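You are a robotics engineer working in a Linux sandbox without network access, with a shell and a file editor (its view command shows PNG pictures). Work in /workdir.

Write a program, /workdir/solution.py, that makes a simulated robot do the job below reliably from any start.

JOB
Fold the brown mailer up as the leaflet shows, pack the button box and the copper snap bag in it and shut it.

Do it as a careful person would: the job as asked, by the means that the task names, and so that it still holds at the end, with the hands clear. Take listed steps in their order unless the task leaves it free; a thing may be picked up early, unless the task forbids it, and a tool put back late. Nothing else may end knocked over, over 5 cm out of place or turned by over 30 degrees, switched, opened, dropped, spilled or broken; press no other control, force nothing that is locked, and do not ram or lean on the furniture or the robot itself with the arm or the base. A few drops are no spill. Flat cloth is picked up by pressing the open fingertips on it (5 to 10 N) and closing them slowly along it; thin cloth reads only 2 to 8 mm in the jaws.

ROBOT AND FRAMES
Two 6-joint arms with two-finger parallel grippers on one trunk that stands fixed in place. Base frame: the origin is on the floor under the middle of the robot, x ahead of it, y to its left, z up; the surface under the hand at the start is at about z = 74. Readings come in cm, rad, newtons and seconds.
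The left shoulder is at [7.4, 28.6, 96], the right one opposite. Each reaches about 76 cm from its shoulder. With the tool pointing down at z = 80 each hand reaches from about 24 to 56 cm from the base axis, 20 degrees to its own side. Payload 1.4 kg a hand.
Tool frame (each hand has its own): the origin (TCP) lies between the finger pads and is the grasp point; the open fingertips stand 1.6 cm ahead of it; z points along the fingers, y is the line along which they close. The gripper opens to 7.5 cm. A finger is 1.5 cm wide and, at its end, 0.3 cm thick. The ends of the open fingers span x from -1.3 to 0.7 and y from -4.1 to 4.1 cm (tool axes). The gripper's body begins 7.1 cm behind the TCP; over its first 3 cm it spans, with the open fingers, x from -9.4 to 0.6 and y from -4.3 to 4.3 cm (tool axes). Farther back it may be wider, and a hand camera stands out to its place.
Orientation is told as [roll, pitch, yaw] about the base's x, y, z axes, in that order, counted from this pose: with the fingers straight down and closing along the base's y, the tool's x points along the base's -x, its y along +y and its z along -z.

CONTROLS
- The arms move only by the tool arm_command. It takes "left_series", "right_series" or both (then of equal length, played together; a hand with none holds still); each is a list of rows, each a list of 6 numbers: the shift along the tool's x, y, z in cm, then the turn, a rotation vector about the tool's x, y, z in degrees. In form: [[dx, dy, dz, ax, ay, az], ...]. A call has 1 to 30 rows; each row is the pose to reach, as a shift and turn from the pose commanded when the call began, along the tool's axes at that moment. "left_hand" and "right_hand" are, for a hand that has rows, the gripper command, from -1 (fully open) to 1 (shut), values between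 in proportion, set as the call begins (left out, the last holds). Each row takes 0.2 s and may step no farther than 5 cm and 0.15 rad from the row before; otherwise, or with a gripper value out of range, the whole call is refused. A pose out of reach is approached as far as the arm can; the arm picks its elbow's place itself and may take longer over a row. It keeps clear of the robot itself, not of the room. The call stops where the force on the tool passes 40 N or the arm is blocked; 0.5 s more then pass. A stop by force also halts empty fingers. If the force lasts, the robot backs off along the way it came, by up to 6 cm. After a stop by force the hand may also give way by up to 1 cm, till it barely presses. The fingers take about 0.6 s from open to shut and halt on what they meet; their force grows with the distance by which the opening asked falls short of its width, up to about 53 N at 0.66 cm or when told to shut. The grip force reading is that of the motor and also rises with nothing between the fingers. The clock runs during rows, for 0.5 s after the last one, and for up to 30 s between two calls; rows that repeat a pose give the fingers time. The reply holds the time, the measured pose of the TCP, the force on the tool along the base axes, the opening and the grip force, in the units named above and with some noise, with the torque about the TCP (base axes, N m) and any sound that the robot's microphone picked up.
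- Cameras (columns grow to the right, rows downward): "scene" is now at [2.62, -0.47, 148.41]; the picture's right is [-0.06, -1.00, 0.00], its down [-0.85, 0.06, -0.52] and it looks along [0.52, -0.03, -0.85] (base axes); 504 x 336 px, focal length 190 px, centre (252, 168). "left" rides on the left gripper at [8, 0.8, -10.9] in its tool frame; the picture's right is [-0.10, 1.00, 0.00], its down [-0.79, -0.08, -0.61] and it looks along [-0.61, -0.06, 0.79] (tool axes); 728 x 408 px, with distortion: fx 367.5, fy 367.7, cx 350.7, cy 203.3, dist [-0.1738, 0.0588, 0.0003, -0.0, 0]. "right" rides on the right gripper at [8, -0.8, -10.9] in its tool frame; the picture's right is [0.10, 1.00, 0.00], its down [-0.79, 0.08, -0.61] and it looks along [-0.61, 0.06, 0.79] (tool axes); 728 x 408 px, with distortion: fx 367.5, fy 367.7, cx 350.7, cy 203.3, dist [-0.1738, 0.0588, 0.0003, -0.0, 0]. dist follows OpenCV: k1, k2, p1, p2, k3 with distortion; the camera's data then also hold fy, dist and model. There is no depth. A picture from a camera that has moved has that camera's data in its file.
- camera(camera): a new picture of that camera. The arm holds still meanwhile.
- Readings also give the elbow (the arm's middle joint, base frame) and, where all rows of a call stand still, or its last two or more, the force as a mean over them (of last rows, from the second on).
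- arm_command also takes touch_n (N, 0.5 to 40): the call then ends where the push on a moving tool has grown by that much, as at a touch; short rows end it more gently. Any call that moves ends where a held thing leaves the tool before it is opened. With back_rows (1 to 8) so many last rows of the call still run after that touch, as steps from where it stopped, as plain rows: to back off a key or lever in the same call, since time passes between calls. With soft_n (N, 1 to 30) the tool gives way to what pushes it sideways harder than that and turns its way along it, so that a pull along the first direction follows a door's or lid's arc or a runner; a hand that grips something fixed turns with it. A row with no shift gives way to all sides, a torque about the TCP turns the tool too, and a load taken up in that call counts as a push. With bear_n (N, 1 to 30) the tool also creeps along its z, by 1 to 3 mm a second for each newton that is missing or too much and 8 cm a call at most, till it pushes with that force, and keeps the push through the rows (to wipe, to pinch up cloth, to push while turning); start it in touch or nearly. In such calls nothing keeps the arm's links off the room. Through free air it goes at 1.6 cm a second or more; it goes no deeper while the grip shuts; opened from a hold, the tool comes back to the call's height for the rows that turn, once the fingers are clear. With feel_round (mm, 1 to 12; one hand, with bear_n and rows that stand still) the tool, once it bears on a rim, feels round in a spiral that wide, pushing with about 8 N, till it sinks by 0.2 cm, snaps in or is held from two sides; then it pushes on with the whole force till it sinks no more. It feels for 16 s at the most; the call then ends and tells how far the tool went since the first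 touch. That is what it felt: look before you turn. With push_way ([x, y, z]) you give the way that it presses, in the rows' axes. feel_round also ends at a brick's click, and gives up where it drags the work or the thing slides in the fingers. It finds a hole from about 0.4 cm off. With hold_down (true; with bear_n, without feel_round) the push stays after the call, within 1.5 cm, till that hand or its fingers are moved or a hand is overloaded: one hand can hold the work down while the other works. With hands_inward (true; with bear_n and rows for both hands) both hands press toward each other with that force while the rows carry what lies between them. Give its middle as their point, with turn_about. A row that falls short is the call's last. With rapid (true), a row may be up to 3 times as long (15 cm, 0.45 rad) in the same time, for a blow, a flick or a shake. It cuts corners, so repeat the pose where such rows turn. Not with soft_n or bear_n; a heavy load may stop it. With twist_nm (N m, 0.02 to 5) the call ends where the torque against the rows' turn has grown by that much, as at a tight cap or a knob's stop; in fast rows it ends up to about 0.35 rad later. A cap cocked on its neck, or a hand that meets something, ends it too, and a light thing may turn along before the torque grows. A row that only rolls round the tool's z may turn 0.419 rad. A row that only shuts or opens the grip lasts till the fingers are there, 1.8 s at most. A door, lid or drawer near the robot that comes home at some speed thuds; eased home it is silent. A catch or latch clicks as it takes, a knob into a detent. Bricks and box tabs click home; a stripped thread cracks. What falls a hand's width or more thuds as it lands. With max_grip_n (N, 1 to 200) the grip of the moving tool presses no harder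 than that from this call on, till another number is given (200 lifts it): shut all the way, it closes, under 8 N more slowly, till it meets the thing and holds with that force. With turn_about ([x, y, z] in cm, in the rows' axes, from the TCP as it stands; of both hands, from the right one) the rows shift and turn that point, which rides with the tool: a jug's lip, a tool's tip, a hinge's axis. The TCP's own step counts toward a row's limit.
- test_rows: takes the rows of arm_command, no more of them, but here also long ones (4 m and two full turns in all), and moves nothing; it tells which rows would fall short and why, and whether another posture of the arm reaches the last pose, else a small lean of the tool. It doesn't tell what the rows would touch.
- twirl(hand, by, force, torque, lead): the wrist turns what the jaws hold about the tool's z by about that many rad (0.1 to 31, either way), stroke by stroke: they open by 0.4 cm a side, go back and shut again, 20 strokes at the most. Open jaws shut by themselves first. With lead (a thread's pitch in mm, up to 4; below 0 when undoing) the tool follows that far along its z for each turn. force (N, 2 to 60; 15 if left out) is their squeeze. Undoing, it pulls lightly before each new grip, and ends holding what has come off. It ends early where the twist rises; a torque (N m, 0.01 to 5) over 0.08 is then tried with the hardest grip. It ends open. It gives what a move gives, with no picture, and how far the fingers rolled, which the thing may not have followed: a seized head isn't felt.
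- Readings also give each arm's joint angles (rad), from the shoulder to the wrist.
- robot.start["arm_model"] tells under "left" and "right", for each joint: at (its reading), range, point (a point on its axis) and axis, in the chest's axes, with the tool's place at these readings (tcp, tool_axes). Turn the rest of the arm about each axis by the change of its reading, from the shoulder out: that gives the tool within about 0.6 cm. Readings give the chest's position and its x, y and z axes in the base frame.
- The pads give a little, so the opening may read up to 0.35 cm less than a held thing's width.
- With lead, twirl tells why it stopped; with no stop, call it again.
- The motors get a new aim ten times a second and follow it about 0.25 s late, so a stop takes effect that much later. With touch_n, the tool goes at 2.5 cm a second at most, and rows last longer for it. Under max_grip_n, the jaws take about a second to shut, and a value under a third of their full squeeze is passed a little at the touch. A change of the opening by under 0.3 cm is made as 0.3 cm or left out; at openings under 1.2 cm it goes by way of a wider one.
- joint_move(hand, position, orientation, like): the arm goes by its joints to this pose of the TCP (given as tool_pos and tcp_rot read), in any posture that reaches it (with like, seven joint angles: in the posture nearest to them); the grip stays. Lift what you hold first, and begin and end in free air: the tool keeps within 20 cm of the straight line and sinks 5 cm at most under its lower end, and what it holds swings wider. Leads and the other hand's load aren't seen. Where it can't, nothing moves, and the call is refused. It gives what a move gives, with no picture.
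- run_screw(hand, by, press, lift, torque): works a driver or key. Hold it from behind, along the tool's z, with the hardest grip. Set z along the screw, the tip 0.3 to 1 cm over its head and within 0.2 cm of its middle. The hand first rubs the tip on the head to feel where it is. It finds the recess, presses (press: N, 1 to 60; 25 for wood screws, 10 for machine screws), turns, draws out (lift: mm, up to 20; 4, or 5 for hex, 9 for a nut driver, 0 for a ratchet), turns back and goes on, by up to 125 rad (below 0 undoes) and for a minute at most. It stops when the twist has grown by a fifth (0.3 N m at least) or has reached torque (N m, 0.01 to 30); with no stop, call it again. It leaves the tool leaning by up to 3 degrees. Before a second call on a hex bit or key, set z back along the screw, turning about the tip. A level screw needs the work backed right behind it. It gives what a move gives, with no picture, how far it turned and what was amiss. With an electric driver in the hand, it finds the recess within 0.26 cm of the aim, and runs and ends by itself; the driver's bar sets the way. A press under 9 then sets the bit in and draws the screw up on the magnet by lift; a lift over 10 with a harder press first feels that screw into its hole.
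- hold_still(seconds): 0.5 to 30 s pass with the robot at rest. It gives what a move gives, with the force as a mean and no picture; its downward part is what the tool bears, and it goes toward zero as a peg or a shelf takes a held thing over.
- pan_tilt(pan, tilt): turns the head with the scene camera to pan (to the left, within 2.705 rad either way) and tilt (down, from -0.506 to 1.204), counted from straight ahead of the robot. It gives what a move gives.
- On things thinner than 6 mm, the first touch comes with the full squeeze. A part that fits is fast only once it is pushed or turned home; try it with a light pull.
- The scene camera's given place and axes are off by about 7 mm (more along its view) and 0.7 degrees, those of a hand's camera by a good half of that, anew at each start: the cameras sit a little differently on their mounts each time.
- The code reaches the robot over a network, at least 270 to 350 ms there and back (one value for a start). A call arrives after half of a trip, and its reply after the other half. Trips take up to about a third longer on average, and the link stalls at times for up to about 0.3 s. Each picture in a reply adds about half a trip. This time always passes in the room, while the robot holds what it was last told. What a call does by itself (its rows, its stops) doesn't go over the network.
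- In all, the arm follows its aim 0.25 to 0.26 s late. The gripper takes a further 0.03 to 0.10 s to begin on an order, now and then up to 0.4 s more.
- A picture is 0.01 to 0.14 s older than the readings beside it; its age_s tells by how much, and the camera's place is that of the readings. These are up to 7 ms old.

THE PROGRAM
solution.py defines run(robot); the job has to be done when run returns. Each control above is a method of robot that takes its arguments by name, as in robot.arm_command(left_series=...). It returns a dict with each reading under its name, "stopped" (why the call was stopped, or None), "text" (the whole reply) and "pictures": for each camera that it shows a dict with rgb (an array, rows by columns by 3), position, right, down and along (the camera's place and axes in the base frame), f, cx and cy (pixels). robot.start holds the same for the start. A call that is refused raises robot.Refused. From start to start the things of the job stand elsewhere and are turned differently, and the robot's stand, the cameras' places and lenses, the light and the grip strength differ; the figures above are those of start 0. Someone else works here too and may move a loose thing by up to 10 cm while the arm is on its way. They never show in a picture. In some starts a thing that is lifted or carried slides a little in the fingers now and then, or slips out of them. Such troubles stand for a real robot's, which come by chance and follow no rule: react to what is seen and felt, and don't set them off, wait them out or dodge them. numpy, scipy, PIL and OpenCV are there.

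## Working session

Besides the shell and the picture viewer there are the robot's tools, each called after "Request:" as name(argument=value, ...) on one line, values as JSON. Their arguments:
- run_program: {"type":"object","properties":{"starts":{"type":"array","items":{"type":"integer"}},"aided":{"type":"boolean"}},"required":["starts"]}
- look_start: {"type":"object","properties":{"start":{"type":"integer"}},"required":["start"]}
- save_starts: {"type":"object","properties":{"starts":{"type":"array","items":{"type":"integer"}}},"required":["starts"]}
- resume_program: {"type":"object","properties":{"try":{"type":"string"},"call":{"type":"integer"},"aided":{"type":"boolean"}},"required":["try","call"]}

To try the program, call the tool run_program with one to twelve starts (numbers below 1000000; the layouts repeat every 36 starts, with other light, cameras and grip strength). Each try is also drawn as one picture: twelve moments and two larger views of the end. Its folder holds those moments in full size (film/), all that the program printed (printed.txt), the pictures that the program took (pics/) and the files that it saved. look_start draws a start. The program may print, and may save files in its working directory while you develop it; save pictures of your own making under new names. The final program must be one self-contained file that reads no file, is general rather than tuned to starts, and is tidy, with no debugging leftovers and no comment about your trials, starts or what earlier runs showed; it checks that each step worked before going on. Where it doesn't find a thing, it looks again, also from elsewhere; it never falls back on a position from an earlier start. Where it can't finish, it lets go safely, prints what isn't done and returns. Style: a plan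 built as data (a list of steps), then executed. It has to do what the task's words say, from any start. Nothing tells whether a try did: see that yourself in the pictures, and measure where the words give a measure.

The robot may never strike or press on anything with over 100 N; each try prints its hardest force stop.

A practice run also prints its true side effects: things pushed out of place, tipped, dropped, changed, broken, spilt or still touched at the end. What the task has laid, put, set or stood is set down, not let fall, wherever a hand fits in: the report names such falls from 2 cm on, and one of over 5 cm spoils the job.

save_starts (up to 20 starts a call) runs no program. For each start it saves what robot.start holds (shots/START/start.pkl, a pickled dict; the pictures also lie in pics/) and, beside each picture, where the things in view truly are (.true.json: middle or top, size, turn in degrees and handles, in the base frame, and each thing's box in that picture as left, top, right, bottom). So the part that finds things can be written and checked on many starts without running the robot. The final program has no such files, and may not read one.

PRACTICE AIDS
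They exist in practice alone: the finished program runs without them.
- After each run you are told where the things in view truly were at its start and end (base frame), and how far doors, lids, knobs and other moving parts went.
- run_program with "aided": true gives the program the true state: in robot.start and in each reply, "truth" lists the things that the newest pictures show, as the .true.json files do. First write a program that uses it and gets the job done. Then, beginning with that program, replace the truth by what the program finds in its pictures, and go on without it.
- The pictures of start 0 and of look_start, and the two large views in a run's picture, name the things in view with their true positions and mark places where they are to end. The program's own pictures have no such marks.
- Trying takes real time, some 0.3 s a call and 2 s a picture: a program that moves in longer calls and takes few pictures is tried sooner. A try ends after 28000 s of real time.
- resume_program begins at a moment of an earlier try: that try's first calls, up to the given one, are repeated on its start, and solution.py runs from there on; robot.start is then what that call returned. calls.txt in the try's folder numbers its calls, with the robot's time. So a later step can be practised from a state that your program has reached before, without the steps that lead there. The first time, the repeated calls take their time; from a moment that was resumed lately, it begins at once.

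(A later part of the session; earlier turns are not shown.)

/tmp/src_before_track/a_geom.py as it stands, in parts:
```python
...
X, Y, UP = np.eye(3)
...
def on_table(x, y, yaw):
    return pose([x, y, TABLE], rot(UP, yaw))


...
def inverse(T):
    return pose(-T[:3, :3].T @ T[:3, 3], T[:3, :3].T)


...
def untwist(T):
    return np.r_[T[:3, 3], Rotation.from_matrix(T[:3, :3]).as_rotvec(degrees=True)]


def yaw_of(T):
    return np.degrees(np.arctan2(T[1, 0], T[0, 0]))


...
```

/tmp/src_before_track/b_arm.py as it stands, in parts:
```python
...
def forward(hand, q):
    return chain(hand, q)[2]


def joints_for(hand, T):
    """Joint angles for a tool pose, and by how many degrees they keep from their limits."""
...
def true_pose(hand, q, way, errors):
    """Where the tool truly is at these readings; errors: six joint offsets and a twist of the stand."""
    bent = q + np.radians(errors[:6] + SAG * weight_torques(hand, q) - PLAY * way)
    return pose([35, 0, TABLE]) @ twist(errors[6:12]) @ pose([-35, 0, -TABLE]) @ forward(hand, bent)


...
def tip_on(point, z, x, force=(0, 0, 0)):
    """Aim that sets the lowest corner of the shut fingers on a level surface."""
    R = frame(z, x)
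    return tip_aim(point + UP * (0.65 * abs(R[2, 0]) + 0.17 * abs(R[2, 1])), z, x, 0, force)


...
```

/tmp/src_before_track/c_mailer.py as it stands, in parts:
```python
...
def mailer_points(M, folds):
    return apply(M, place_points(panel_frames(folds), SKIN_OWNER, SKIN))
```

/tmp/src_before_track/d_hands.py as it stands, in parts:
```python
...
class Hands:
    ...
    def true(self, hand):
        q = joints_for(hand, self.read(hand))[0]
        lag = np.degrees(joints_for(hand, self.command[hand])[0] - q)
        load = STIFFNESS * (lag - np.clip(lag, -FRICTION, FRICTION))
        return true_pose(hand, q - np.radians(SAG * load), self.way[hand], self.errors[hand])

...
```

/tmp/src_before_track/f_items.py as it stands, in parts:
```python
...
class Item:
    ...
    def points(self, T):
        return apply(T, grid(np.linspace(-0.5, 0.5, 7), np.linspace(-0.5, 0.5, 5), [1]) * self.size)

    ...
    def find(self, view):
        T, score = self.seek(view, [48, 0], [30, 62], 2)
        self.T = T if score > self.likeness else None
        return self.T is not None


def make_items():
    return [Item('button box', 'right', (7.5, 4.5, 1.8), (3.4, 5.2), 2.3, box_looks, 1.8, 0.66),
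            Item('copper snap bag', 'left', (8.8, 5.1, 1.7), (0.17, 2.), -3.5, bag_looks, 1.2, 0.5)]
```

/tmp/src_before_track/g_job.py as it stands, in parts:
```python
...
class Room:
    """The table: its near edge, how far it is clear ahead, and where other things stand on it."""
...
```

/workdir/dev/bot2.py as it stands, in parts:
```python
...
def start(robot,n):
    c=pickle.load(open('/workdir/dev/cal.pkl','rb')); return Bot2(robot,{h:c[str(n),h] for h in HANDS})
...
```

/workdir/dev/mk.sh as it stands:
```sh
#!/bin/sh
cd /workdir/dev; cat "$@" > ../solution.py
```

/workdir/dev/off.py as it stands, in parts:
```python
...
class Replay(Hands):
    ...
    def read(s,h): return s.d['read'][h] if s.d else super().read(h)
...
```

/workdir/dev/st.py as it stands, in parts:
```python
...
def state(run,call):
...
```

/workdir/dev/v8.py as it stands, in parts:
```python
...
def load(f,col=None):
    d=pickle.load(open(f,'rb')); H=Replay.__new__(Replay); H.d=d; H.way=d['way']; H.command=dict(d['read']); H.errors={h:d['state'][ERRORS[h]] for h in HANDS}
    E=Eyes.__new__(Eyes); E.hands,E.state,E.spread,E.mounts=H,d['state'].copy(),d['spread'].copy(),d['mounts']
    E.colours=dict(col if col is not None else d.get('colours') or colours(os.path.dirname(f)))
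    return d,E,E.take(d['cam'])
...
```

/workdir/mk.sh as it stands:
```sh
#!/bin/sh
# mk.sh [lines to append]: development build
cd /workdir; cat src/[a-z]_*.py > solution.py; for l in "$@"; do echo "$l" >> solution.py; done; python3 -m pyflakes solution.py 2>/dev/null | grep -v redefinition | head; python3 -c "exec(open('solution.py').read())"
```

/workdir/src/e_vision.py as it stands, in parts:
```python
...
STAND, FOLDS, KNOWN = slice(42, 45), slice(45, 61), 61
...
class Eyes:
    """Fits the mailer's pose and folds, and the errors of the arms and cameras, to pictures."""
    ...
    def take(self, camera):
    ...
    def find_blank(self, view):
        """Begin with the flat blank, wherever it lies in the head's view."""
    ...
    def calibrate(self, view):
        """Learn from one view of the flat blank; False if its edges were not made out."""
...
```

```bash
cd /workdir && cat src/k_lid.py src/l_plan.py src/z_dev.py; cat lg.sh x.sh; cat dev/w6.py dev/v8.py dev/st.py
```

```text
# --------------------------------------------------------------------------------- shutting the lid

def pushing(hand, lean, pitch):
    """The tool's z and x for a hand that leans to its own side and points ahead, camera to the robot."""
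    z = from_side(hand, lean)[0]
    return z * cosd(pitch) + Y * sind(pitch), z * sind(pitch) - Y * cosd(pitch)


def upwards(k):
    """Direction that leans from the vertical towards the front wall by k."""
    return np.array([0, -sind(k), cosd(k)])


def push_wing(job, hand):
    s = SIDE[hand]

    def at(k, moment=0., radius=4.1, w=11.8):
        along, normal = np.array([s * cosd(k), -sind(k), 0]), np.array([-s * sind(k), -cosd(k), 0])
        point = [s * WING_CREASE, 5.25, w] + radius * along - (0.3 + 0.6 * abs(cosd(k))) * normal
        return tip_aim(point, *pushing(hand, 72, np.interp(k, [0, 150], [8, 42])), 0, moment / radius * normal)

    job.to(hand, at(-20, 0, 8, 15), 0)
    job.do(hand, [at(-20, 0, 7), at(-20)], shift=2)
    job.do(hand, [at(k, 7) for k in np.linspace(0, 158, 12)])
    job.hands.wait(5)
    job.do(hand, [at(k) for k in np.linspace(143, 80, 6)] + [at(40, 0, 8)], shift=2.5)


def push_tuck(job, hand):
    def at(k, moment=0., radius=4.3, u=3., higher=0.):
        point = LID_HINGE + [SIDE[hand] * u, 0, LID_DEPTH + higher] + radius * upwards(k)
        return tip_aim(point - (0.45 + 0.3 * abs(cosd(k))) * upwards(k + 90),
                       *pushing(hand, 62, np.interp(k, [0, 130], [8, 44])), 0, moment / radius * upwards(k + 90))

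    job.to(hand, at(-10, u=12, higher=6), 0)
    job.do(hand, [at(-10, higher=4), at(-10)], shift=2)
    job.do(hand, [at(k, 13.5) for k in np.linspace(10, 103, 8)])
    job.hands.wait(5)
    job.do(hand, [at(80, 6), at(60), at(45), at(45, u=12, higher=3)], shift=2.5)


def fold_right_wing_and_tuck(job):
    """The left hand holds the lid while the right one folds."""
    with holding_lid(job, 'left', 5):
        if job.folds['right wing'] < WING_IN:
            push_wing(job, 'right')
        if job.folds['tuck'] < TUCK_BENT:
            push_tuck(job, 'right')


def fold_left_wing(job):
    """The right hand holds the tuck flap while the left one folds."""
    crease = LID_HINGE + LID_DEPTH * UP
    aim = about(LID_HINGE, X, job.folds['lid']) @ about(crease, X, job.folds['tuck']) @ tip_aim(
        crease + [4.3, 0, 2.9], *from_side('right', 60))
    upright = about(LID_HINGE, X, -job.folds['lid']) @ aim.T
    with holding(job, 'right', aim, Aim(upright, np.r_[-3 * UP, cross(crease + 4.3 * X - upright[:3, 3], -3 * UP)])):
        push_wing(job, 'left')


def shut_lid(job):
    """Ride the lid down with the fingers astride its end, the front one keeping the tuck flap bent."""
    hand, hinge = 'right', LID_HINGE + 2 * X

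    def finger(point, lean, offset, force):
        z = -upwards(lean) * cosd(28) - X * sind(28)
        return tip_aim(point, z, X, offset * np.sign(frame(z, X)[1, 1]), force)

    def on_tuck(lid, tuck, lean, gap, force=(0, 0, 0), radius=3.7):
        point = hinge + LID_DEPTH * upwards(lid) + radius * upwards(lid + tuck) + 0.2 * upwards(lid + tuck - 90)
        return finger(point, lean, -gap / 2, force)

    def on_top(lid, lean, force=0., off=0.2):
        point = hinge + (LID_DEPTH - 2.8) * upwards(lid) + off * upwards(lid - 90)
        return finger(point, lean, 1.95, force * upwards(lid + 90))

    def riding(lid):
        weight = 15.5 / (LID_DEPTH * sind(lid) + 3.6 * sind(lid + 112))
        return on_tuck(lid, 112, np.interp(lid, [8, 30, 70], [-3, 2, 34]), 3.9, (0, 0.3, -weight), 3.6)

    start = on_tuck(job.folds['lid'], max(job.folds['tuck'], 60), 10, 4.6)
    job.to(hand, pose([0, 0.5, 4]) @ Aim(start.T), 4.6)
    job.do(hand, [start], shift=2)
    job.do(hand, [on_tuck(6, tuck, np.interp(tuck, [60, 110], [10, 0]), 4.6,
                          np.interp(tuck, [60, 100], [0.55, 3.65]) * upwards(tuck + 96)) for tuck in range(70, 111, 10)])
    bending = 3.9 * upwards(210)
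    job.do(hand, [on_tuck(8, 112, -3, 3.9, bending + (1.31 - bending @ upwards(98)) * upwards(98), 3.6)] * 2, 3.9)
    job.do(hand, [riding(lid) for lid in (15, 22, 30, 38, 46, 55, 62, 66, 70)])
    job.do(hand, [on_top(72, 15, 2), on_top(74, 5, 2), on_top(80, 5, 3), on_top(85, 5, 3), on_top(90, 5, 8)])
    job.hands.wait(8)
    job.do(hand, [on_top(90, 5, 0, 6)], shift=2)


def press_lid(job):
    at = lambda w, force=0.: tip_on(np.array([0, -3, 6.4 + w]), *from_side('right', 20), -force * UP)
    job.to('right', at(5), 0)
    job.do('right', [at(0.5), at(0, 10)])
    job.hands.wait(4)
    job.do('right', [at(0), at(5)])
    job.pressed = True


# ----------------------------------------------------------------------------------------- the plan

LIFTED, UPRIGHT, EAR_IN, SIDE_BENT, WING_IN, TUCK_BENT = 13, 80, 70, 30, 78, 45
TRIES = 6

Step = namedtuple('Step', 'what act done changes')


def make_plan(job):
    """Stages of steps.  In a stage the first step not done is taken, until the last one is done."""
    def past(least, *names):
        return lambda: all(job.folds[name] > least for name in names)

    def either(*tests):
        return lambda: any(test() for test in tests)

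    def step(what, act, done, changes=None, *arguments):
        return Step(what, lambda: act(job, *arguments), done, changes)

    def for_item(what, act, done, item):
        return step(what.format(item.name), act, lambda: done(job, item), None, item)

    facing = step('turn the box to face the robot', turn_box, lambda: lies_at(job, FACING, 3, 8), {}, FACING)
    plan = [[*(for_item('move the {} out of the way', move_aside, lies_clear, item) for item in job.items),
             step('lay the blank sideways', lay_sideways, lambda: lies_at(job, sideways(job), 3.5, 12), {})],
            [step('lay the blank sideways', lay_sideways, lambda: lies_at(job, sideways(job), 4.5, 15), {}),
             step('lift the tuck flap', lift_flap, either(past(LIFTED, 'tuck'), past(25, 'back')), {'tuck': 18}, 'tuck'),
             step('lift the front wall', lift_flap, past(LIFTED, 'front'), {'front': 18}, 'front'),
             step('fold the front and back walls up', raise_front_and_back, past(UPRIGHT, 'front', 'back'),
                  {'front': 88, 'back': 87, **{name: -10 for name in NAMES if 'ear' in name}})]]
    for hand in HANDS:
        ears = f'{hand} front ear', f'{hand} back ear'
        plan.append([facing, step(f'fold the {hand} ears in', fold_ears, past(EAR_IN, *ears), dict.fromkeys(ears, 84), hand)])
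    for hand in HANDS[::-1]:
        wall = f'{hand} outer', f'{hand} top', f'{hand} inner'
        plan.append([facing, step(f'fold the {hand} wall up', crease_side, past(SIDE_BENT, wall[0]), dict.fromkeys(wall[:2], 49), hand),
                     step(f'roll the {hand} wall in', roll_side, past(ROLLED, wall[0]), dict.fromkeys(wall, 90), hand)])
    for item in job.items:
        plan.append([facing, for_item('lay the {} ready', move_aside, lies_ready, item),
                     for_item('pack the {}', pack, lambda job, item: item.packed, item)._replace(changes={})])
    lid = {'lid': 90, 'tuck': 89}
    plan.append([facing,
                 step('fold the right wing and the tuck flap', fold_right_wing_and_tuck,
                      lambda: past(WING_IN, 'right wing')() and past(TUCK_BENT, 'tuck')(), {'tuck': 50, 'right wing': 94}),
                 step('fold the left wing', fold_left_wing, past(WING_IN, 'left wing'), {'left wing': 90}),
                 step('shut the lid', shut_lid, past(75, 'lid'), lid)])
    plan.append([step('press the lid home', press_lid, lambda: job.pressed and job.folds['lid'] > 85, lid)])
    return plan


def take_step(job, step):
    print(step.what)
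    try:
        step.act()
    except Trouble as trouble:
        print(f'  {trouble}')
        job.let_go()
    if step.changes is not None:
        job.look(step.changes)


def run_stage(job, stage):
    tries = dict.fromkeys((step.what for step in stage), 0)
    while not stage[-1].done():
        step = next(step for step in stage if not step.done())
        tries[step.what] += 1
        if tries[step.what] > TRIES:
            raise Trouble(f'could not {step.what}')
        take_step(job, step)


def run(robot):
    job = Job(robot)
    plan = make_plan(job)
    try:
        job.survey()
        while plan:
            run_stage(job, plan[0])
            plan.pop(0)
    except Trouble as trouble:
        print(f'Stopped: {trouble}.  Not done: {"; ".join(stage[-1].what for stage in plan)}.')
        job.let_go()
    else:
        print('The mailer is folded, packed and shut.')


# ================================================================================== development hook
import pickle, time, os, traceback
USE_TRUTH = 'always'
D = dict(truth={}, G=np.eye(4), n=0, calls=0, old={}, stage=0, job=None, tag='survey')
TN = {'front': 'front wall', 'back': 'back wall', 'lid': 'lid', 'tuck': 'tuck flap'}
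for _h in HANDS:
    for _k, _v in {'outer': 'outer wall', 'top': 'wall top', 'inner': 'inner wall', 'back ear': 'back ear', 'front ear': 'front ear', 'wing': 'lid wing'}.items():
        TN[f'{_h} {_k}'] = f'{_h} {_v}'
SHORT = {k: ''.join(w[0].upper() if w in HANDS else w[:2] for w in k.split()) for k in TN}
f1 = lambda v: ','.join(f'{x:.1f}' for x in np.ravel(v))
def log(*a):
    with open('log.txt', 'a') as f: print(*a, file=f)
def true_state():
    T = D['truth']
    if 'brown mailer' not in T: return None, None
    t = T['brown mailer']
    return D['G'] @ on_table(*t['centre'][:2], t['yaw']), {k: T['brown mailer ' + v]['now'] for k, v in TN.items() if 'brown mailer ' + v in T}
def true_item(item):
    t = D['truth'].get(item.name)
    return t and D['G'] @ pose(t['centre'], rot(UP, t.get('yaw', 909) + 90 * ('bag' in item.name)))
_call = Hands.call
def call(self, control, **a):
    r = _call(self, control, **a); D['calls'] += 1; D['last'] = r
    for t in r.get('truth') or []: D['truth'][t['name']] = t
    M, F = true_state()
    if control != 'camera':
        s = ''
        if M is not None:
            now = {SHORT[k]: round(v) for k, v in F.items()}; now['M'] = f1([*M[:2, 3], round(yaw_of(M))])
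            for it in D['job'].items:
                T = true_item(it)
                if T is not None: now[it.name.split()[-1]] = f1([*T[:3, 3], round(yaw_of(T))])
            s = ' '.join(f'{k}={v}' for k, v in now.items() if v != D['old'].get(k, 0)); D['old'] = now
        tips = ' '.join(f"{h[0]}{len(a[h + '_series'])} {f1(apply(inverse(D['job'].M) @ self.true(h), [0, 0, 1.6]))} e{f1(D['job'].M[:3, :3].T @ (apply(self.true(h), [0, 0, 1.6]) - apply(self.goal[h].T, [0, 0, 1.6])))} g{self.gap(h):.1f} F{np.linalg.norm(self.reply[h + '_wrist_force']):.0f}" for h in HANDS if h + '_series' in a)
        log(D['calls'], f"{self.reply['t']:.0f}", tips or control, '|', s, (r.get('stopped') or '')[:60], *re.findall(r'row[\d, ]* \(row.*?short by [\d.]+ cm|click|thud', r['text']))
    return r
Hands.call = call
_take = Eyes.take
def take(self, camera):
    view = _take(self, camera); H = self.hands; D['n'] += 1
    pickle.dump(dict(pic=D['last']['pictures'][camera], cam=camera, tag=D['tag'], way=dict(H.way), read={h: H.read(h) for h in HANDS}, gap={h: H.gap(h) for h in HANDS},
                     truth=dict(D['truth']), G=D['G'], state=self.state.copy(), spread=self.spread.copy(), colours=dict(self.colours), mounts=self.mounts, changes=D.get('changes'),
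                     items={i.name: i.T for i in D['job'].items}), open(f"p{D['n']:03d}_{camera}.pkl", 'wb'))
    return view
Eyes.take = take
_track = getattr(Eyes, 'track', None)
def track(self, views, changes):
    M, F = true_state()
    if USE_TRUTH != 'always': _track(self, views, changes)
    if M is None: return
    est = dict(zip(NAMES[1:], self.state[FOLDS])); off = inverse(M) @ on_table(*self.state[STAND])
    wrong = {SHORT[k]: round(est[k] - v) for k, v in F.items() if abs(est[k] - v) > 4}
    D['seen'] = f"off {f1([*off[:2, 3], yaw_of(off)])} {wrong or ''}"
    if USE_TRUTH == 'always':
        D['seen'] = f"moved {f1(-np.array([*off[:2, 3], yaw_of(off)]))}"
        self.state[STAND] = *M[:2, 3], yaw_of(M); self.state[FOLDS] = [F.get(k, est[k]) for k in NAMES[1:]]
Eyes.track = track
_route = Job.route
def route(self, hand, *a):
    path = _route(self, hand, *a)
    if self.slack < -0.5: log('   route', hand, f'{self.slack:.1f}', len(path))
    return path
Job.route = route
_look = Job.look
def look(self, changes):
    D['changes'] = changes; _look(self, changes); D['changes'] = None
Job.look = look
_seek = Item.seek
def seek(self, view, *a):
    T, score = _seek(self, view, *a); true = true_item(self)
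    if T is not None: log('   seek', self.name, view.camera, f'{score:.2f}', f1(T[:2, 3]), round(yaw_of(T)), '' if true is None else f'off {f1((T - true)[:2, 3])} {wrap(yaw_of(T) - yaw_of(true)):.0f}')
    return T, score
Item.seek = seek
key = lambda r: f"/workdir/dev/states/{r['t']:.2f}_{f1(r['left_tool_pos'])}_{f1(r['right_tool_pos'])}.pkl"
def save(job):
    job.hands.wait(0.5); H, E = job.hands, job.eyes; plain = lambda o: {k: v for k, v in vars(o).items() if k not in ('robot', 'reply', 'goal', 'hands', 'sheet', 'looks')}
    try: pickle.dump(dict(H=plain(H), goal={h: vars(a) for h, a in H.goal.items()}, E=plain(E), room=plain(job.room), items=[plain(i) for i in job.items], pressed=job.pressed,
                     D={k: D[k] for k in ('truth', 'G', 'calls', 'stage', 'n')}), open(key(H.reply), 'wb'))
    except OSError as e: log(e)
_init = Job.__init__
def init(self, robot):
    D['job'] = self
    if robot.start['t'] > 0: robot.start['pictures'] = {h: dict(position=[0, 0, 0], along=[0, 0, 1], right=[1, 0, 0]) for h in HANDS}
    _init(self, robot)
Job.__init__ = init
_survey = Job.survey
def survey(job):
    start = job.hands.robot.start
    if start['t'] > 0:
        S = pickle.load(open(max(__import__('glob').glob(f"/workdir/dev/states/{start['t']:.2f}_*"), key=os.path.getmtime), 'rb')); vars(job.hands).update(S['H']); vars(job.eyes).update(S['E']); D.update(S['D']); D['skip'] = D['stage']; D['stage'] = 0
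        job.hands.goal = {h: Aim(**a) for h, a in S['goal'].items()}; job.pressed = S['pressed']
        job.room = Room.__new__(Room); vars(job.room).update(S['room']); job.room.sheet = Sheet([50, 0], np.array([35, 75]), 1)
        for i, s in zip(job.items, S['items']): vars(i).update(s)
        return
    _survey(job); M, F = true_state()
    if M is not None: D['G'] = job.M @ inverse(M)
    save(job); print(f"[{D['calls']}] edge {job.room.edge:.0f} far {job.room.far:.0f} M {f1(job.eyes.state[STAND])} G {f1([*(job.M - M)[:2, 3], yaw_of(D['G'])]) if M is not None else ''}")
Job.survey = survey
_run_stage = run_stage
def run_stage(job, stage):
    if D['stage'] >= STOP_STAGE: raise SystemExit
    if D['stage'] >= D.get('skip', 0): _run_stage(job, stage)
    D['stage'] += 1
_take_step = take_step
def take_step(job, step):
    log('#', step.what); D['tag'] = step.what; D['seen'] = ''; t0 = time.process_time()
    import io
    out = io.StringIO()
    try:
        with contextlib.redirect_stdout(out): _take_step(job, step)
    finally:
        F = true_state()[1] or job.folds; trouble = ' '.join(out.getvalue().split('\n')[1:]).strip()
        line = f"{step.what.replace('the ', '')[:22]}: {' '.join(f'{F.get(k, -99):.0f}' for k in step.changes or {})} {D['seen']} {trouble}"
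    save(job); line = f"[{D['calls']}] {line}"; log('>', line, f'cpu {time.process_time() - t0:.1f}'); D.setdefault('lines', []).append(line)
    with open('steps.txt', 'a') as f: print(line, file=f)
_run = run
def run(robot):
    try: _run(robot)
    except SystemExit: pass
    except Exception: print(traceback.format_exc()[-500:])
    print('last:', *D.get('lines', [''])[-1:], f"t={D['job'].hands.reply['t']:.0f}")
STOP_STAGE = 99
#!/bin/sh
awk -v a=$2 -v b=$3 '$1+0>=a && $1+0<=b' /workdir/runs/$1*/log.txt | grep -v "hold_still | *$" | cut -c1-${4:-150}; echo
#!/bin/sh
# x.sh file: development build with an experiment appended
cd /workdir; ./mk.sh; cat "$1" >> solution.py
cat >> solution.py <<'F'
def run(robot):
    job = Job(robot); job.survey()
    try: experiment(job)
    except Exception: print(traceback.format_exc()[-500:])
F
python3 -c "exec(open('solution.py').read())"
exec(open('/workdir/dev/looks.py').read())
class Dummy: items=make_items()
CH={s.what:s.changes for st in make_plan(Dummy()) for s in st}
f1=lambda v:','.join(f'{x:.1f}' for x in v)
def errs(est,s,lim):
    off=inverse(on_table(*s[STAND]))@on_table(*est[STAND]); e=dict(zip(NAMES[1:],(est-s)[FOLDS]))
    for h in HANDS: e[h+' inner']+=e.pop(h+' top')
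    return np.r_[off[:2,3],yaw_of(off)],{SHORT[k]:round(v) for k,v in e.items() if abs(v)>lim*(2 if 'ear' in k or 'inner' in k else 1)}
ALL=[]; ims=[]
for run in sys.argv[1].split(','):
    prev=None; print(run)
    for k,fs in enumerate(looks(run)):
        X3=[load(f) for f in fs]; d,E,_=X3[2]; s=truth(d)
        if prev is not None:
            E.state[FOLDS]=prev[0][FOLDS]
            if np.allclose(d['state'][STAND],prev[1][STAND],atol=.05): E.state[STAND]=prev[0][STAND]
        t=time.time(); V=[x[2] for x in X3]; E.track(V,CH[d['tag']]); prev=E.state.copy(),s
        o,w=errs(E.state,s,4); ALL.append(o); bad=w or (abs(o)>[.45,.45,1.6]).any()
        if bad or len(sys.argv)>2: print(' ',k,d['tag'][:24],f1(o),w,'|',[(round(a),errs(b,s,12)[1]) for a,b in E.found],'|',' '.join(f'{v.found}/{v.expected}' for v in V),f'{time.time()-t:.1f}s')
        if len(sys.argv)>3 and k in eval(sys.argv[3]): ims+=[crop(x[0],x[2],state_frames(E.state),.3) for x in X3]
ALL=np.array(ALL); print(np.median(ALL,0),np.median(abs(ALL),0),np.percentile(abs(ALL),90,0))
if ims: sheet(ims,3)
exec(open('/workdir/dev/off.py').read())
COL={}
def colours(run):
    if run not in COL:
        COL[run]={}; src=run
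        while not glob.glob(src+'/p001*'): src=sorted(r for r in glob.glob('/workdir/runs/*_'+run.split('_')[-1]) if glob.glob(r+'/p001*'))[-1]
        for f in sorted(glob.glob(src+'/p00[123]*.pkl')):
            d,E,v=load(f,{}); COL[run][d['cam']]=v.learn_colours([45,0] if d['cam']=='scene' else apply(on_table(*d['state'][STAND]),[0,6,0]))
    return COL[run]
def load(f,col=None):
    d=pickle.load(open(f,'rb')); H=Replay.__new__(Replay); H.d=d; H.way=d['way']; H.command=dict(d['read']); H.errors={h:d['state'][ERRORS[h]] for h in HANDS}
    E=Eyes.__new__(Eyes); E.hands,E.state,E.spread,E.mounts=H,d['state'].copy(),d['spread'].copy(),d['mounts']
    E.colours=dict(col if col is not None else d.get('colours') or colours(os.path.dirname(f)))
    return d,E,E.take(d['cam'])
def ortho(d,v,S): return np.stack(v.lay(S,*np.moveaxis(d['pic']['rgb'].astype(np.float32),2,0)),-1).astype(np.uint8)
exec(open('/workdir/dev/off.py').read())
class Mock:
    class Refused(Exception): pass
    def __init__(s,T): s.T=dict(T); s.g={h:0 for h in HANDS}; s.t=0; s.worst=99; s.start=s.rep(); s.trace=[]
    def rep(s):
        r=dict(t=s.t,text='',stopped=None)
        for h in HANDS: r[h+'_tool_pos']=s.T[h][:3,3]; r[h+'_tcp_rot']=Rotation.from_matrix(s.T[h][:3,:3]@TOOL_DOWN).as_euler('xyz'); r[h+'_finger_gap']=s.g[h]
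        return r
    def hold_still(s,seconds): s.t+=seconds; return s.rep()
    def arm_command(s,**k):
        for h in HANDS:
            if h+'_series' in k:
                rows=k[h+'_series']; n=len(rows); P=[twist(np.array(r)) for r in rows]
                s.trace.append((h,[s.T[h]@b for b in P])); s.T[h]=s.T[h]@P[-1]
                if h+'_hand' in k: s.g[h]=max(3.75*(1-k[h+'_hand']),4.8*(k.get('max_grip_n')==18))
        s.t+=.2*n+.8; return s.rep()
def state(run,call):
    t=float([l for l in open(glob.glob(f'/workdir/runs/{run}')[0]+'/calls.txt') if l.startswith(f'{call} ')][0].split()[1])
    fs=[f for f in glob.glob('/workdir/dev/states/*') if abs(float(os.path.basename(f).split('_')[0])-t)<.06]
    S=[S for S in (pickle.load(open(f,'rb')) for f in sorted(fs,key=os.path.getmtime)) if S['D']['calls']==call][-1]
    J=Job.__new__(Job); J.hands=Hands(Mock(S['H']['command'])); vars(J.hands).update(S['H']); J.hands.goal={h:Aim(**a) for h,a in S['goal'].items()}
    J.eyes=Eyes.__new__(Eyes); vars(J.eyes).update(S['E']); J.eyes.hands=J.hands; J.items=make_items(); J.load=None; J.pressed=S['pressed']
    J.room=Room.__new__(Room); vars(J.room).update(S['room']); J.room.sheet=Sheet([50,0],np.array([35,75]),1)
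    for i,s in zip(J.items,S['items']): vars(i).update(s)
    J.D=S['D']; return J
```

```bash
cd /workdir && cat dev/off.py dev/v5.py dev/looks.py dev/pk.py dev/tr.py; ls shots | tr '\n' ' '; nproc; free -g | head -2; df -h /workdir | tail -1
```

```text
import pickle,glob,time,sys,os
exec(''.join(open(f).read() for f in sorted(glob.glob('/workdir/src/[a-y]_*.py'))))
np.set_printoptions(precision=2,suppress=True,linewidth=200)
def overlay(view,rgb,frames,reach=None,k=1):
    im=cv2.resize(rgb,None,fx=k,fy=k,interpolation=cv2.INTER_CUBIC); fr=cv2.resize(view.free,None,fx=k,fy=k)<.5; im[fr]=im[fr]//2+np.array([0,0,60],np.uint8)
    own,P,uv,n,on=view.edges(frames); pt=lambda q:tuple((((q+.5)*k-.5)*16).round().astype(int))
    for q,o in zip(uv,on): cv2.circle(im,pt(q),14,(255,0,255) if o else (0,0,255),-1,cv2.LINE_AA,4)
    if reach:
        for q in view.match(frames,reach)[2]: cv2.circle(im,pt(q),10,(0,255,0),-1,cv2.LINE_AA,4)
    return im if view.camera=='scene' else im[::-1,::-1]
def sheet(ims,cols,out='v/a.png',k=1):
    h=max(i.shape[0] for i in ims); w=max(i.shape[1] for i in ims); W=np.zeros((h*((len(ims)+cols-1)//cols),w*cols,3),np.uint8)
    for i,im in enumerate(ims): W[i//cols*h:i//cols*h+im.shape[0],i%cols*w:i%cols*w+im.shape[1]]=im
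    cv2.imwrite('/workdir/'+out,cv2.resize(W,None,fx=k,fy=k,interpolation=cv2.INTER_AREA)[...,::-1])
class Replay(Hands):
    def __init__(s,start):
        class R: pass
        r=R(); r.start=start; s.d=None; super().__init__(r)
    def load(s,f):
        s.d=pickle.load(open(f,'rb')); s.way=s.d['way']; s.command=dict(s.d['read']); return s.d
    def read(s,h): return s.d['read'][h] if s.d else super().read(h)
    def gap(s,h): return s.d['gap'][h]
    def call(s,c,**k): return dict(pictures={s.d['cam']:s.d['pic']})
exec(open('/workdir/dev/off.py').read())
import json
def mkjob(s):
    st=pickle.load(open(f'shots/{s}/start.pkl','rb')); H=Replay(st); J=Job.__new__(Job); J.hands=H; J.eyes=E=Eyes(H); J.items=make_items(); J.load=None
    H.call=lambda c,camera:dict(pictures=st['pictures']); H.gap=lambda h:7.5
    T={t['name']:t for f in sorted(glob.glob(f'shots/{s}/pics/*.true.json')) for t in json.load(open(f))['things']}
    v=E.take('scene'); v.learn_hues([45,0]); t=T['brown mailer']; E.state[STAND]=*t['centre'][:2],t['yaw']
    for it in J.items: t=T[it.name]; it.T=on_table(*t['centre'][:2],t['yaw']+90*('bag' in it.name))
    J.room=Room(v,np.vstack([mailer_points(J.M,{})]+[it.points(it.T) for it in J.items])); J.truth=T; return J
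if __name__=='__main__':
  for s in map(int,sys.argv[1:] or range(36)):
    J=mkjob(s); out=f'{s:2d} edge {J.room.edge:.0f} far {J.room.far:.0f} {J.eyes.state[STAND]}'
    for k in range(4):
        if lies_at(J,sideways(J),3,10): break
        t0=time.time()
        try: cage,way=plan_drag(J)
        except Trouble as e: out+=' '+str(e); break
        J.eyes.state[STAND]=*way[-1][:2,3],yaw_of(way[-1]); out+=f' -> cage {[c is cage for c in CAGES].index(True)} n={len(way)} {J.eyes.state[STAND].round()}'
    print(out)
  print(time.time()-t0)
exec(open('/workdir/dev/v8.py').read())
TN = {'front': 'front wall', 'back': 'back wall', 'lid': 'lid', 'tuck': 'tuck flap'}
for _h in HANDS:
    for _k, _v in {'outer': 'outer wall', 'top': 'wall top', 'inner': 'inner wall', 'back ear': 'back ear', 'front ear': 'front ear', 'wing': 'lid wing'}.items(): TN[f'{_h} {_k}'] = f'{_h} {_v}'
SHORT = {k: ''.join(w[0].upper() if w in HANDS else w[:2] for w in k.split()) for k in TN}
def looks(run):
    fs=sorted(glob.glob(f'/workdir/runs/{run}/p*.pkl')); out=[]
    for i,f in enumerate(fs[:-2]):
        if f.endswith('scene.pkl') and fs[i+1].endswith('left.pkl') and fs[i+2].endswith('right.pkl'):
            if pickle.load(open(f,'rb')).get('changes') is not None: out.append(fs[i:i+3])
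    return out
def truth(d):
    T=d['truth']; t=T['brown mailer']; M=d['G']@on_table(*t['centre'][:2],t['yaw']); s=d['state'].copy()
    s[STAND]=*M[:2,3],yaw_of(M); s[FOLDS]=[T.get('brown mailer '+TN[k],{'now':0})['now'] for k in NAMES[1:]]; return s
def crop(d,v,fr,reach=None):
    c=v.project(fr[0,:3,3][None]+[[0,0,5]])[0]
    if v.camera=='scene':
        im=overlay(v,d['pic']['rgb'],fr,reach,3); c=c*3; return im[int(c[1])-150:int(c[1])+130,int(c[0])-210:int(c[0])+210]
    im=overlay(v,d['pic']['rgb'],fr,reach); return im[128:408,170:590]
# pk.py run [from to] : montage of the pictures saved by the hook
exec(open('/workdir/dev/off.py').read())
r=glob.glob('/workdir/runs/'+sys.argv[1]+'*')[0]; fs=sorted(glob.glob(r+'/p*.pkl')); fs=eval('fs['+sys.argv[2]+']') if len(sys.argv)>2 else fs
ims=[]
for f in fs:
    d=pickle.load(open(f,'rb')); im=d['pic']['rgb']
    im=cv2.resize(im[30:234,70:434],None,fx=2,fy=2,interpolation=cv2.INTER_CUBIC) if d['cam']=='scene' else im[::-1,::-1].copy()
    cv2.putText(im,os.path.basename(f)[:-4],(5,20),0,.7,(0,255,0),2); ims.append(im)
sheet(ims,3 if len(ims)>4 else 2,k=.7 if len(ims)>4 else 1)
import re,sys,glob
out=''
for l in open(glob.glob(f'/workdir/runs/{sys.argv[1]}*')[0]+'/log.txt'):
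    if l[0]=='#': out+='\n'+l[2:22].strip()+':'
    m=re.search(rf' {sys.argv[2]}=(\S+)',l)
    if m: out+=f' {l.split()[0]}:{m[1]}'
print('\n'.join(x for x in out.split('\n') if x[-1:]!=':')[:900])
0 1 10 11 12 13 14 15 16 17 18 19 2 20 21 22 23 24 25 26 27 28 29 3 30 31 32 33 34 35 4 5 6 7 8 9 2
               total        used        free      shared  buff/cache   available
Mem:               3           0           3           0           0           3
/dev/vda        252G  4.0G   78G   5% /
```

```bash
cd /workdir && cat > dev/w7.py <<'E'
exec(open('/workdir/dev/off.py').read())
import json
f1=lambda v:','.join(f'{x:.1f}' for x in np.ravel(v))
for s in range(36):
    st=pickle.load(open(f'shots/{s}/start.pkl','rb')); H=Replay(st); E=Eyes(H)
    H.call=lambda c,camera:dict(pictures=st['pictures']); H.gap=lambda h:7.5
    T={t['name']:t for f in sorted(glob.glob(f'shots/{s}/pics/*.true.json')) for t in json.load(open(f))['things']}
    v=E.take('scene'); t=T['brown mailer']
    try: E.find_blank(v)
    except Trouble as e: print(s,e); continue
    off=inverse(on_table(*t['centre'][:2],t['yaw']))@on_table(*E.state[STAND])
    items=make_items(); own=[]
    for it in items:
        if it.find(v): own.append(it.points(it.T))
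    R=Room(v,np.vstack([mailer_points(on_table(*E.state[STAND]),{}),*own]))
    print(s,f1([*off[:2,3],yaw_of(off)]),v.found,v.expected,'scene' in E.colours,len(own),R.edge,R.far,end=' | ' if s%2==0 else '\n')
E
time python3 dev/w7.py
cat > dev/w8.py <<'E'
exec(open('/workdir/dev/v8.py').read())
f1=lambda v:','.join(f'{x:.1f}' for x in np.ravel(v))
for run in sys.argv[1:]:
    fs=sorted(glob.glob(f'/workdir/runs/{run}/p*.pkl'))[:12]
    d,E,v=load(fs[0],{}); E.hands.goal={}; E.find_blank(v); out=f'{run} {v.found}/{v.expected}'
    for f in fs[1:11]:
        E.hands.load(f); v=E.take(E.hands.d['cam']); ok=E.calibrate(v); out+=f' {v.found*100//max(v.expected,1)}{"" if ok else "!"}'
    old=pickle.load(open(fs[11],'rb'))['state']
    T=forward('left',joints_for('left',tip_on(np.array([43,5,76.]),-UP,-X).T)[0]); q=joints_for('left',T)[0]
    dd=inverse(true_pose('left',q,0,old[:18]))@true_pose('left',q,0,E.state[:18])
    print(out,'|',f1(E.state[STAND]-old[STAND]),'|',f1(untwist(dd)))
E
ls -d runs/08[69]* runs/07* | head -30 | tr '\n' ' '; time python3 dev/w8.py 089_start0 089_start12 089_start22 089_start24 089_start3 089_start9
```

```text
0 1.1,20.9,168.0 94 244 False 1 34.0 81.0 | 1 0.7,-0.4,-0.2 231 293 True 2 22.0 65.0
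2 -0.7,0.9,0.1 231 273 True 1 21.0 65.0 | 3 -0.5,1.1,-0.2 243 290 True 1 22.0 64.0
4 -0.9,-0.4,0.5 195 213 True 2 22.0 64.0 | 5 -0.4,-0.2,-0.5 207 223 True 1 24.0 67.0
6 0.4,-0.8,0.7 207 228 True 1 25.0 69.0 | 7 -0.7,0.7,0.4 129 131 True 2 25.0 71.0
8 0.2,-0.0,-0.0 280 293 True 2 34.0 81.0 | 9 -0.7,-0.4,0.6 264 271 True 1 24.0 67.0
10 0.2,0.5,0.0 210 219 True 1 29.0 74.0 | 11 1.0,0.6,0.6 195 231 True 2 25.0 70.0
12 0.2,0.7,0.5 241 252 True 2 23.0 68.0 | 13 0.0,-0.7,-0.2 234 286 True 2 20.0 65.0
14 1.4,-0.8,0.3 214 222 True 2 30.0 74.0 | 15 0.1,1.4,0.2 198 204 True 1 30.0 74.0
16 -0.9,0.3,-0.2 226 231 True 1 20.0 61.0 | 17 0.7,1.0,0.0 197 200 True 2 25.0 72.0
18 -0.5,-0.0,0.3 248 253 True 2 24.0 70.0 | 19 0.2,0.1,0.3 306 325 True 2 21.0 62.0
20 -0.5,-0.2,-0.2 314 321 True 2 29.0 70.0 | 21 0.6,0.1,-0.1 304 321 True 1 23.0 68.0
22 0.9,-0.2,-0.4 190 194 True 1 29.0 75.0 | 23 -0.0,-0.1,0.3 306 312 True 1 20.0 62.0
24 0.5,-0.3,-0.2 312 321 True 2 34.0 77.0 | 25 -0.6,-0.4,0.1 262 325 True 2 23.0 71.0
26 0.4,0.4,-0.2 238 242 True 2 24.0 70.0 | 27 0.1,-0.0,0.2 316 326 True 2 29.0 72.0
28 0.7,-0.4,-0.1 310 323 True 2 29.0 75.0 | 29 0.4,-0.5,0.2 314 321 True 2 28.0 74.0
30 0.7,0.8,-0.3 254 260 True 1 28.0 74.0 | 31 1.4,1.1,0.6 292 300 True 1 24.0 71.0
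32 -0.2,-0.1,-0.0 230 264 True 1 29.0 70.0 | 33 -0.0,0.6,0.6 304 324 True 2 22.0 67.0
34 0.3,0.8,0.1 311 320 True 2 33.0 80.0 | 35 0.3,1.5,-0.2 313 320 True 2 29.0 74.0
runs/070_start31 runs/071_start31 runs/072_start31 runs/073_start31 runs/074_start31 runs/075_start0 runs/075_start13 runs/075_start19 runs/075_start24 runs/075_start28 runs/075_start7 runs/076_start0 runs/076_start19 runs/076_start24 runs/076_start7 runs/077_start0 runs/077_start19 runs/077_start31 runs/077_start7 runs/078_start31 runs/079_start31 runs/086_start0 runs/086_start12 runs/086_start24 runs/086_start3 runs/089_start0 runs/089_start12 runs/089_start22 runs/089_start24 runs/089_start3 089_start0 241/320 90 91 80 87 88 88 80 80 71 69 | 0.0,0.0,0.0 | -0.0,-0.0,-0.0,-0.0,-0.1,-0.1
089_start12 316/322 88 69 80 77 80 88 76 85 69 70 | -0.0,-0.0,-0.0 | 0.0,-0.0,-0.0,-0.0,0.0,0.0
089_start22 314/320 89 89 82 75 83 84 85 82 73 71 | 0.0,0.0,0.0 | -0.0,0.0,-0.1,-0.0,0.1,0.0
089_start24 313/320 86 87 75 74 86 85 83 84 73 68 | 0.4,1.6,-52.3 | -0.0,0.0,-0.1,0.0,0.1,0.0
089_start3 280/321 83 84 85 75 86 87 78 89 78 95 | 0.0,0.0,0.0 | -0.0,0.0,0.0,0.0,0.0,-0.0
089_start9 312/321 89 83 78 79 74 82 91 84 78 67 | 0.0,0.0,-0.1 | -0.0,0.0,-0.0,0.1,0.1,0.1
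real	0m20.731s
user	0m24.894s
sys	0m0.112s

real	0m14.181s
user	0m20.690s
sys	0m0.084s
```

```bash
cd /workdir && ./mk.sh "USE_TRUTH = 'x'"
```

```text
(no output)
```

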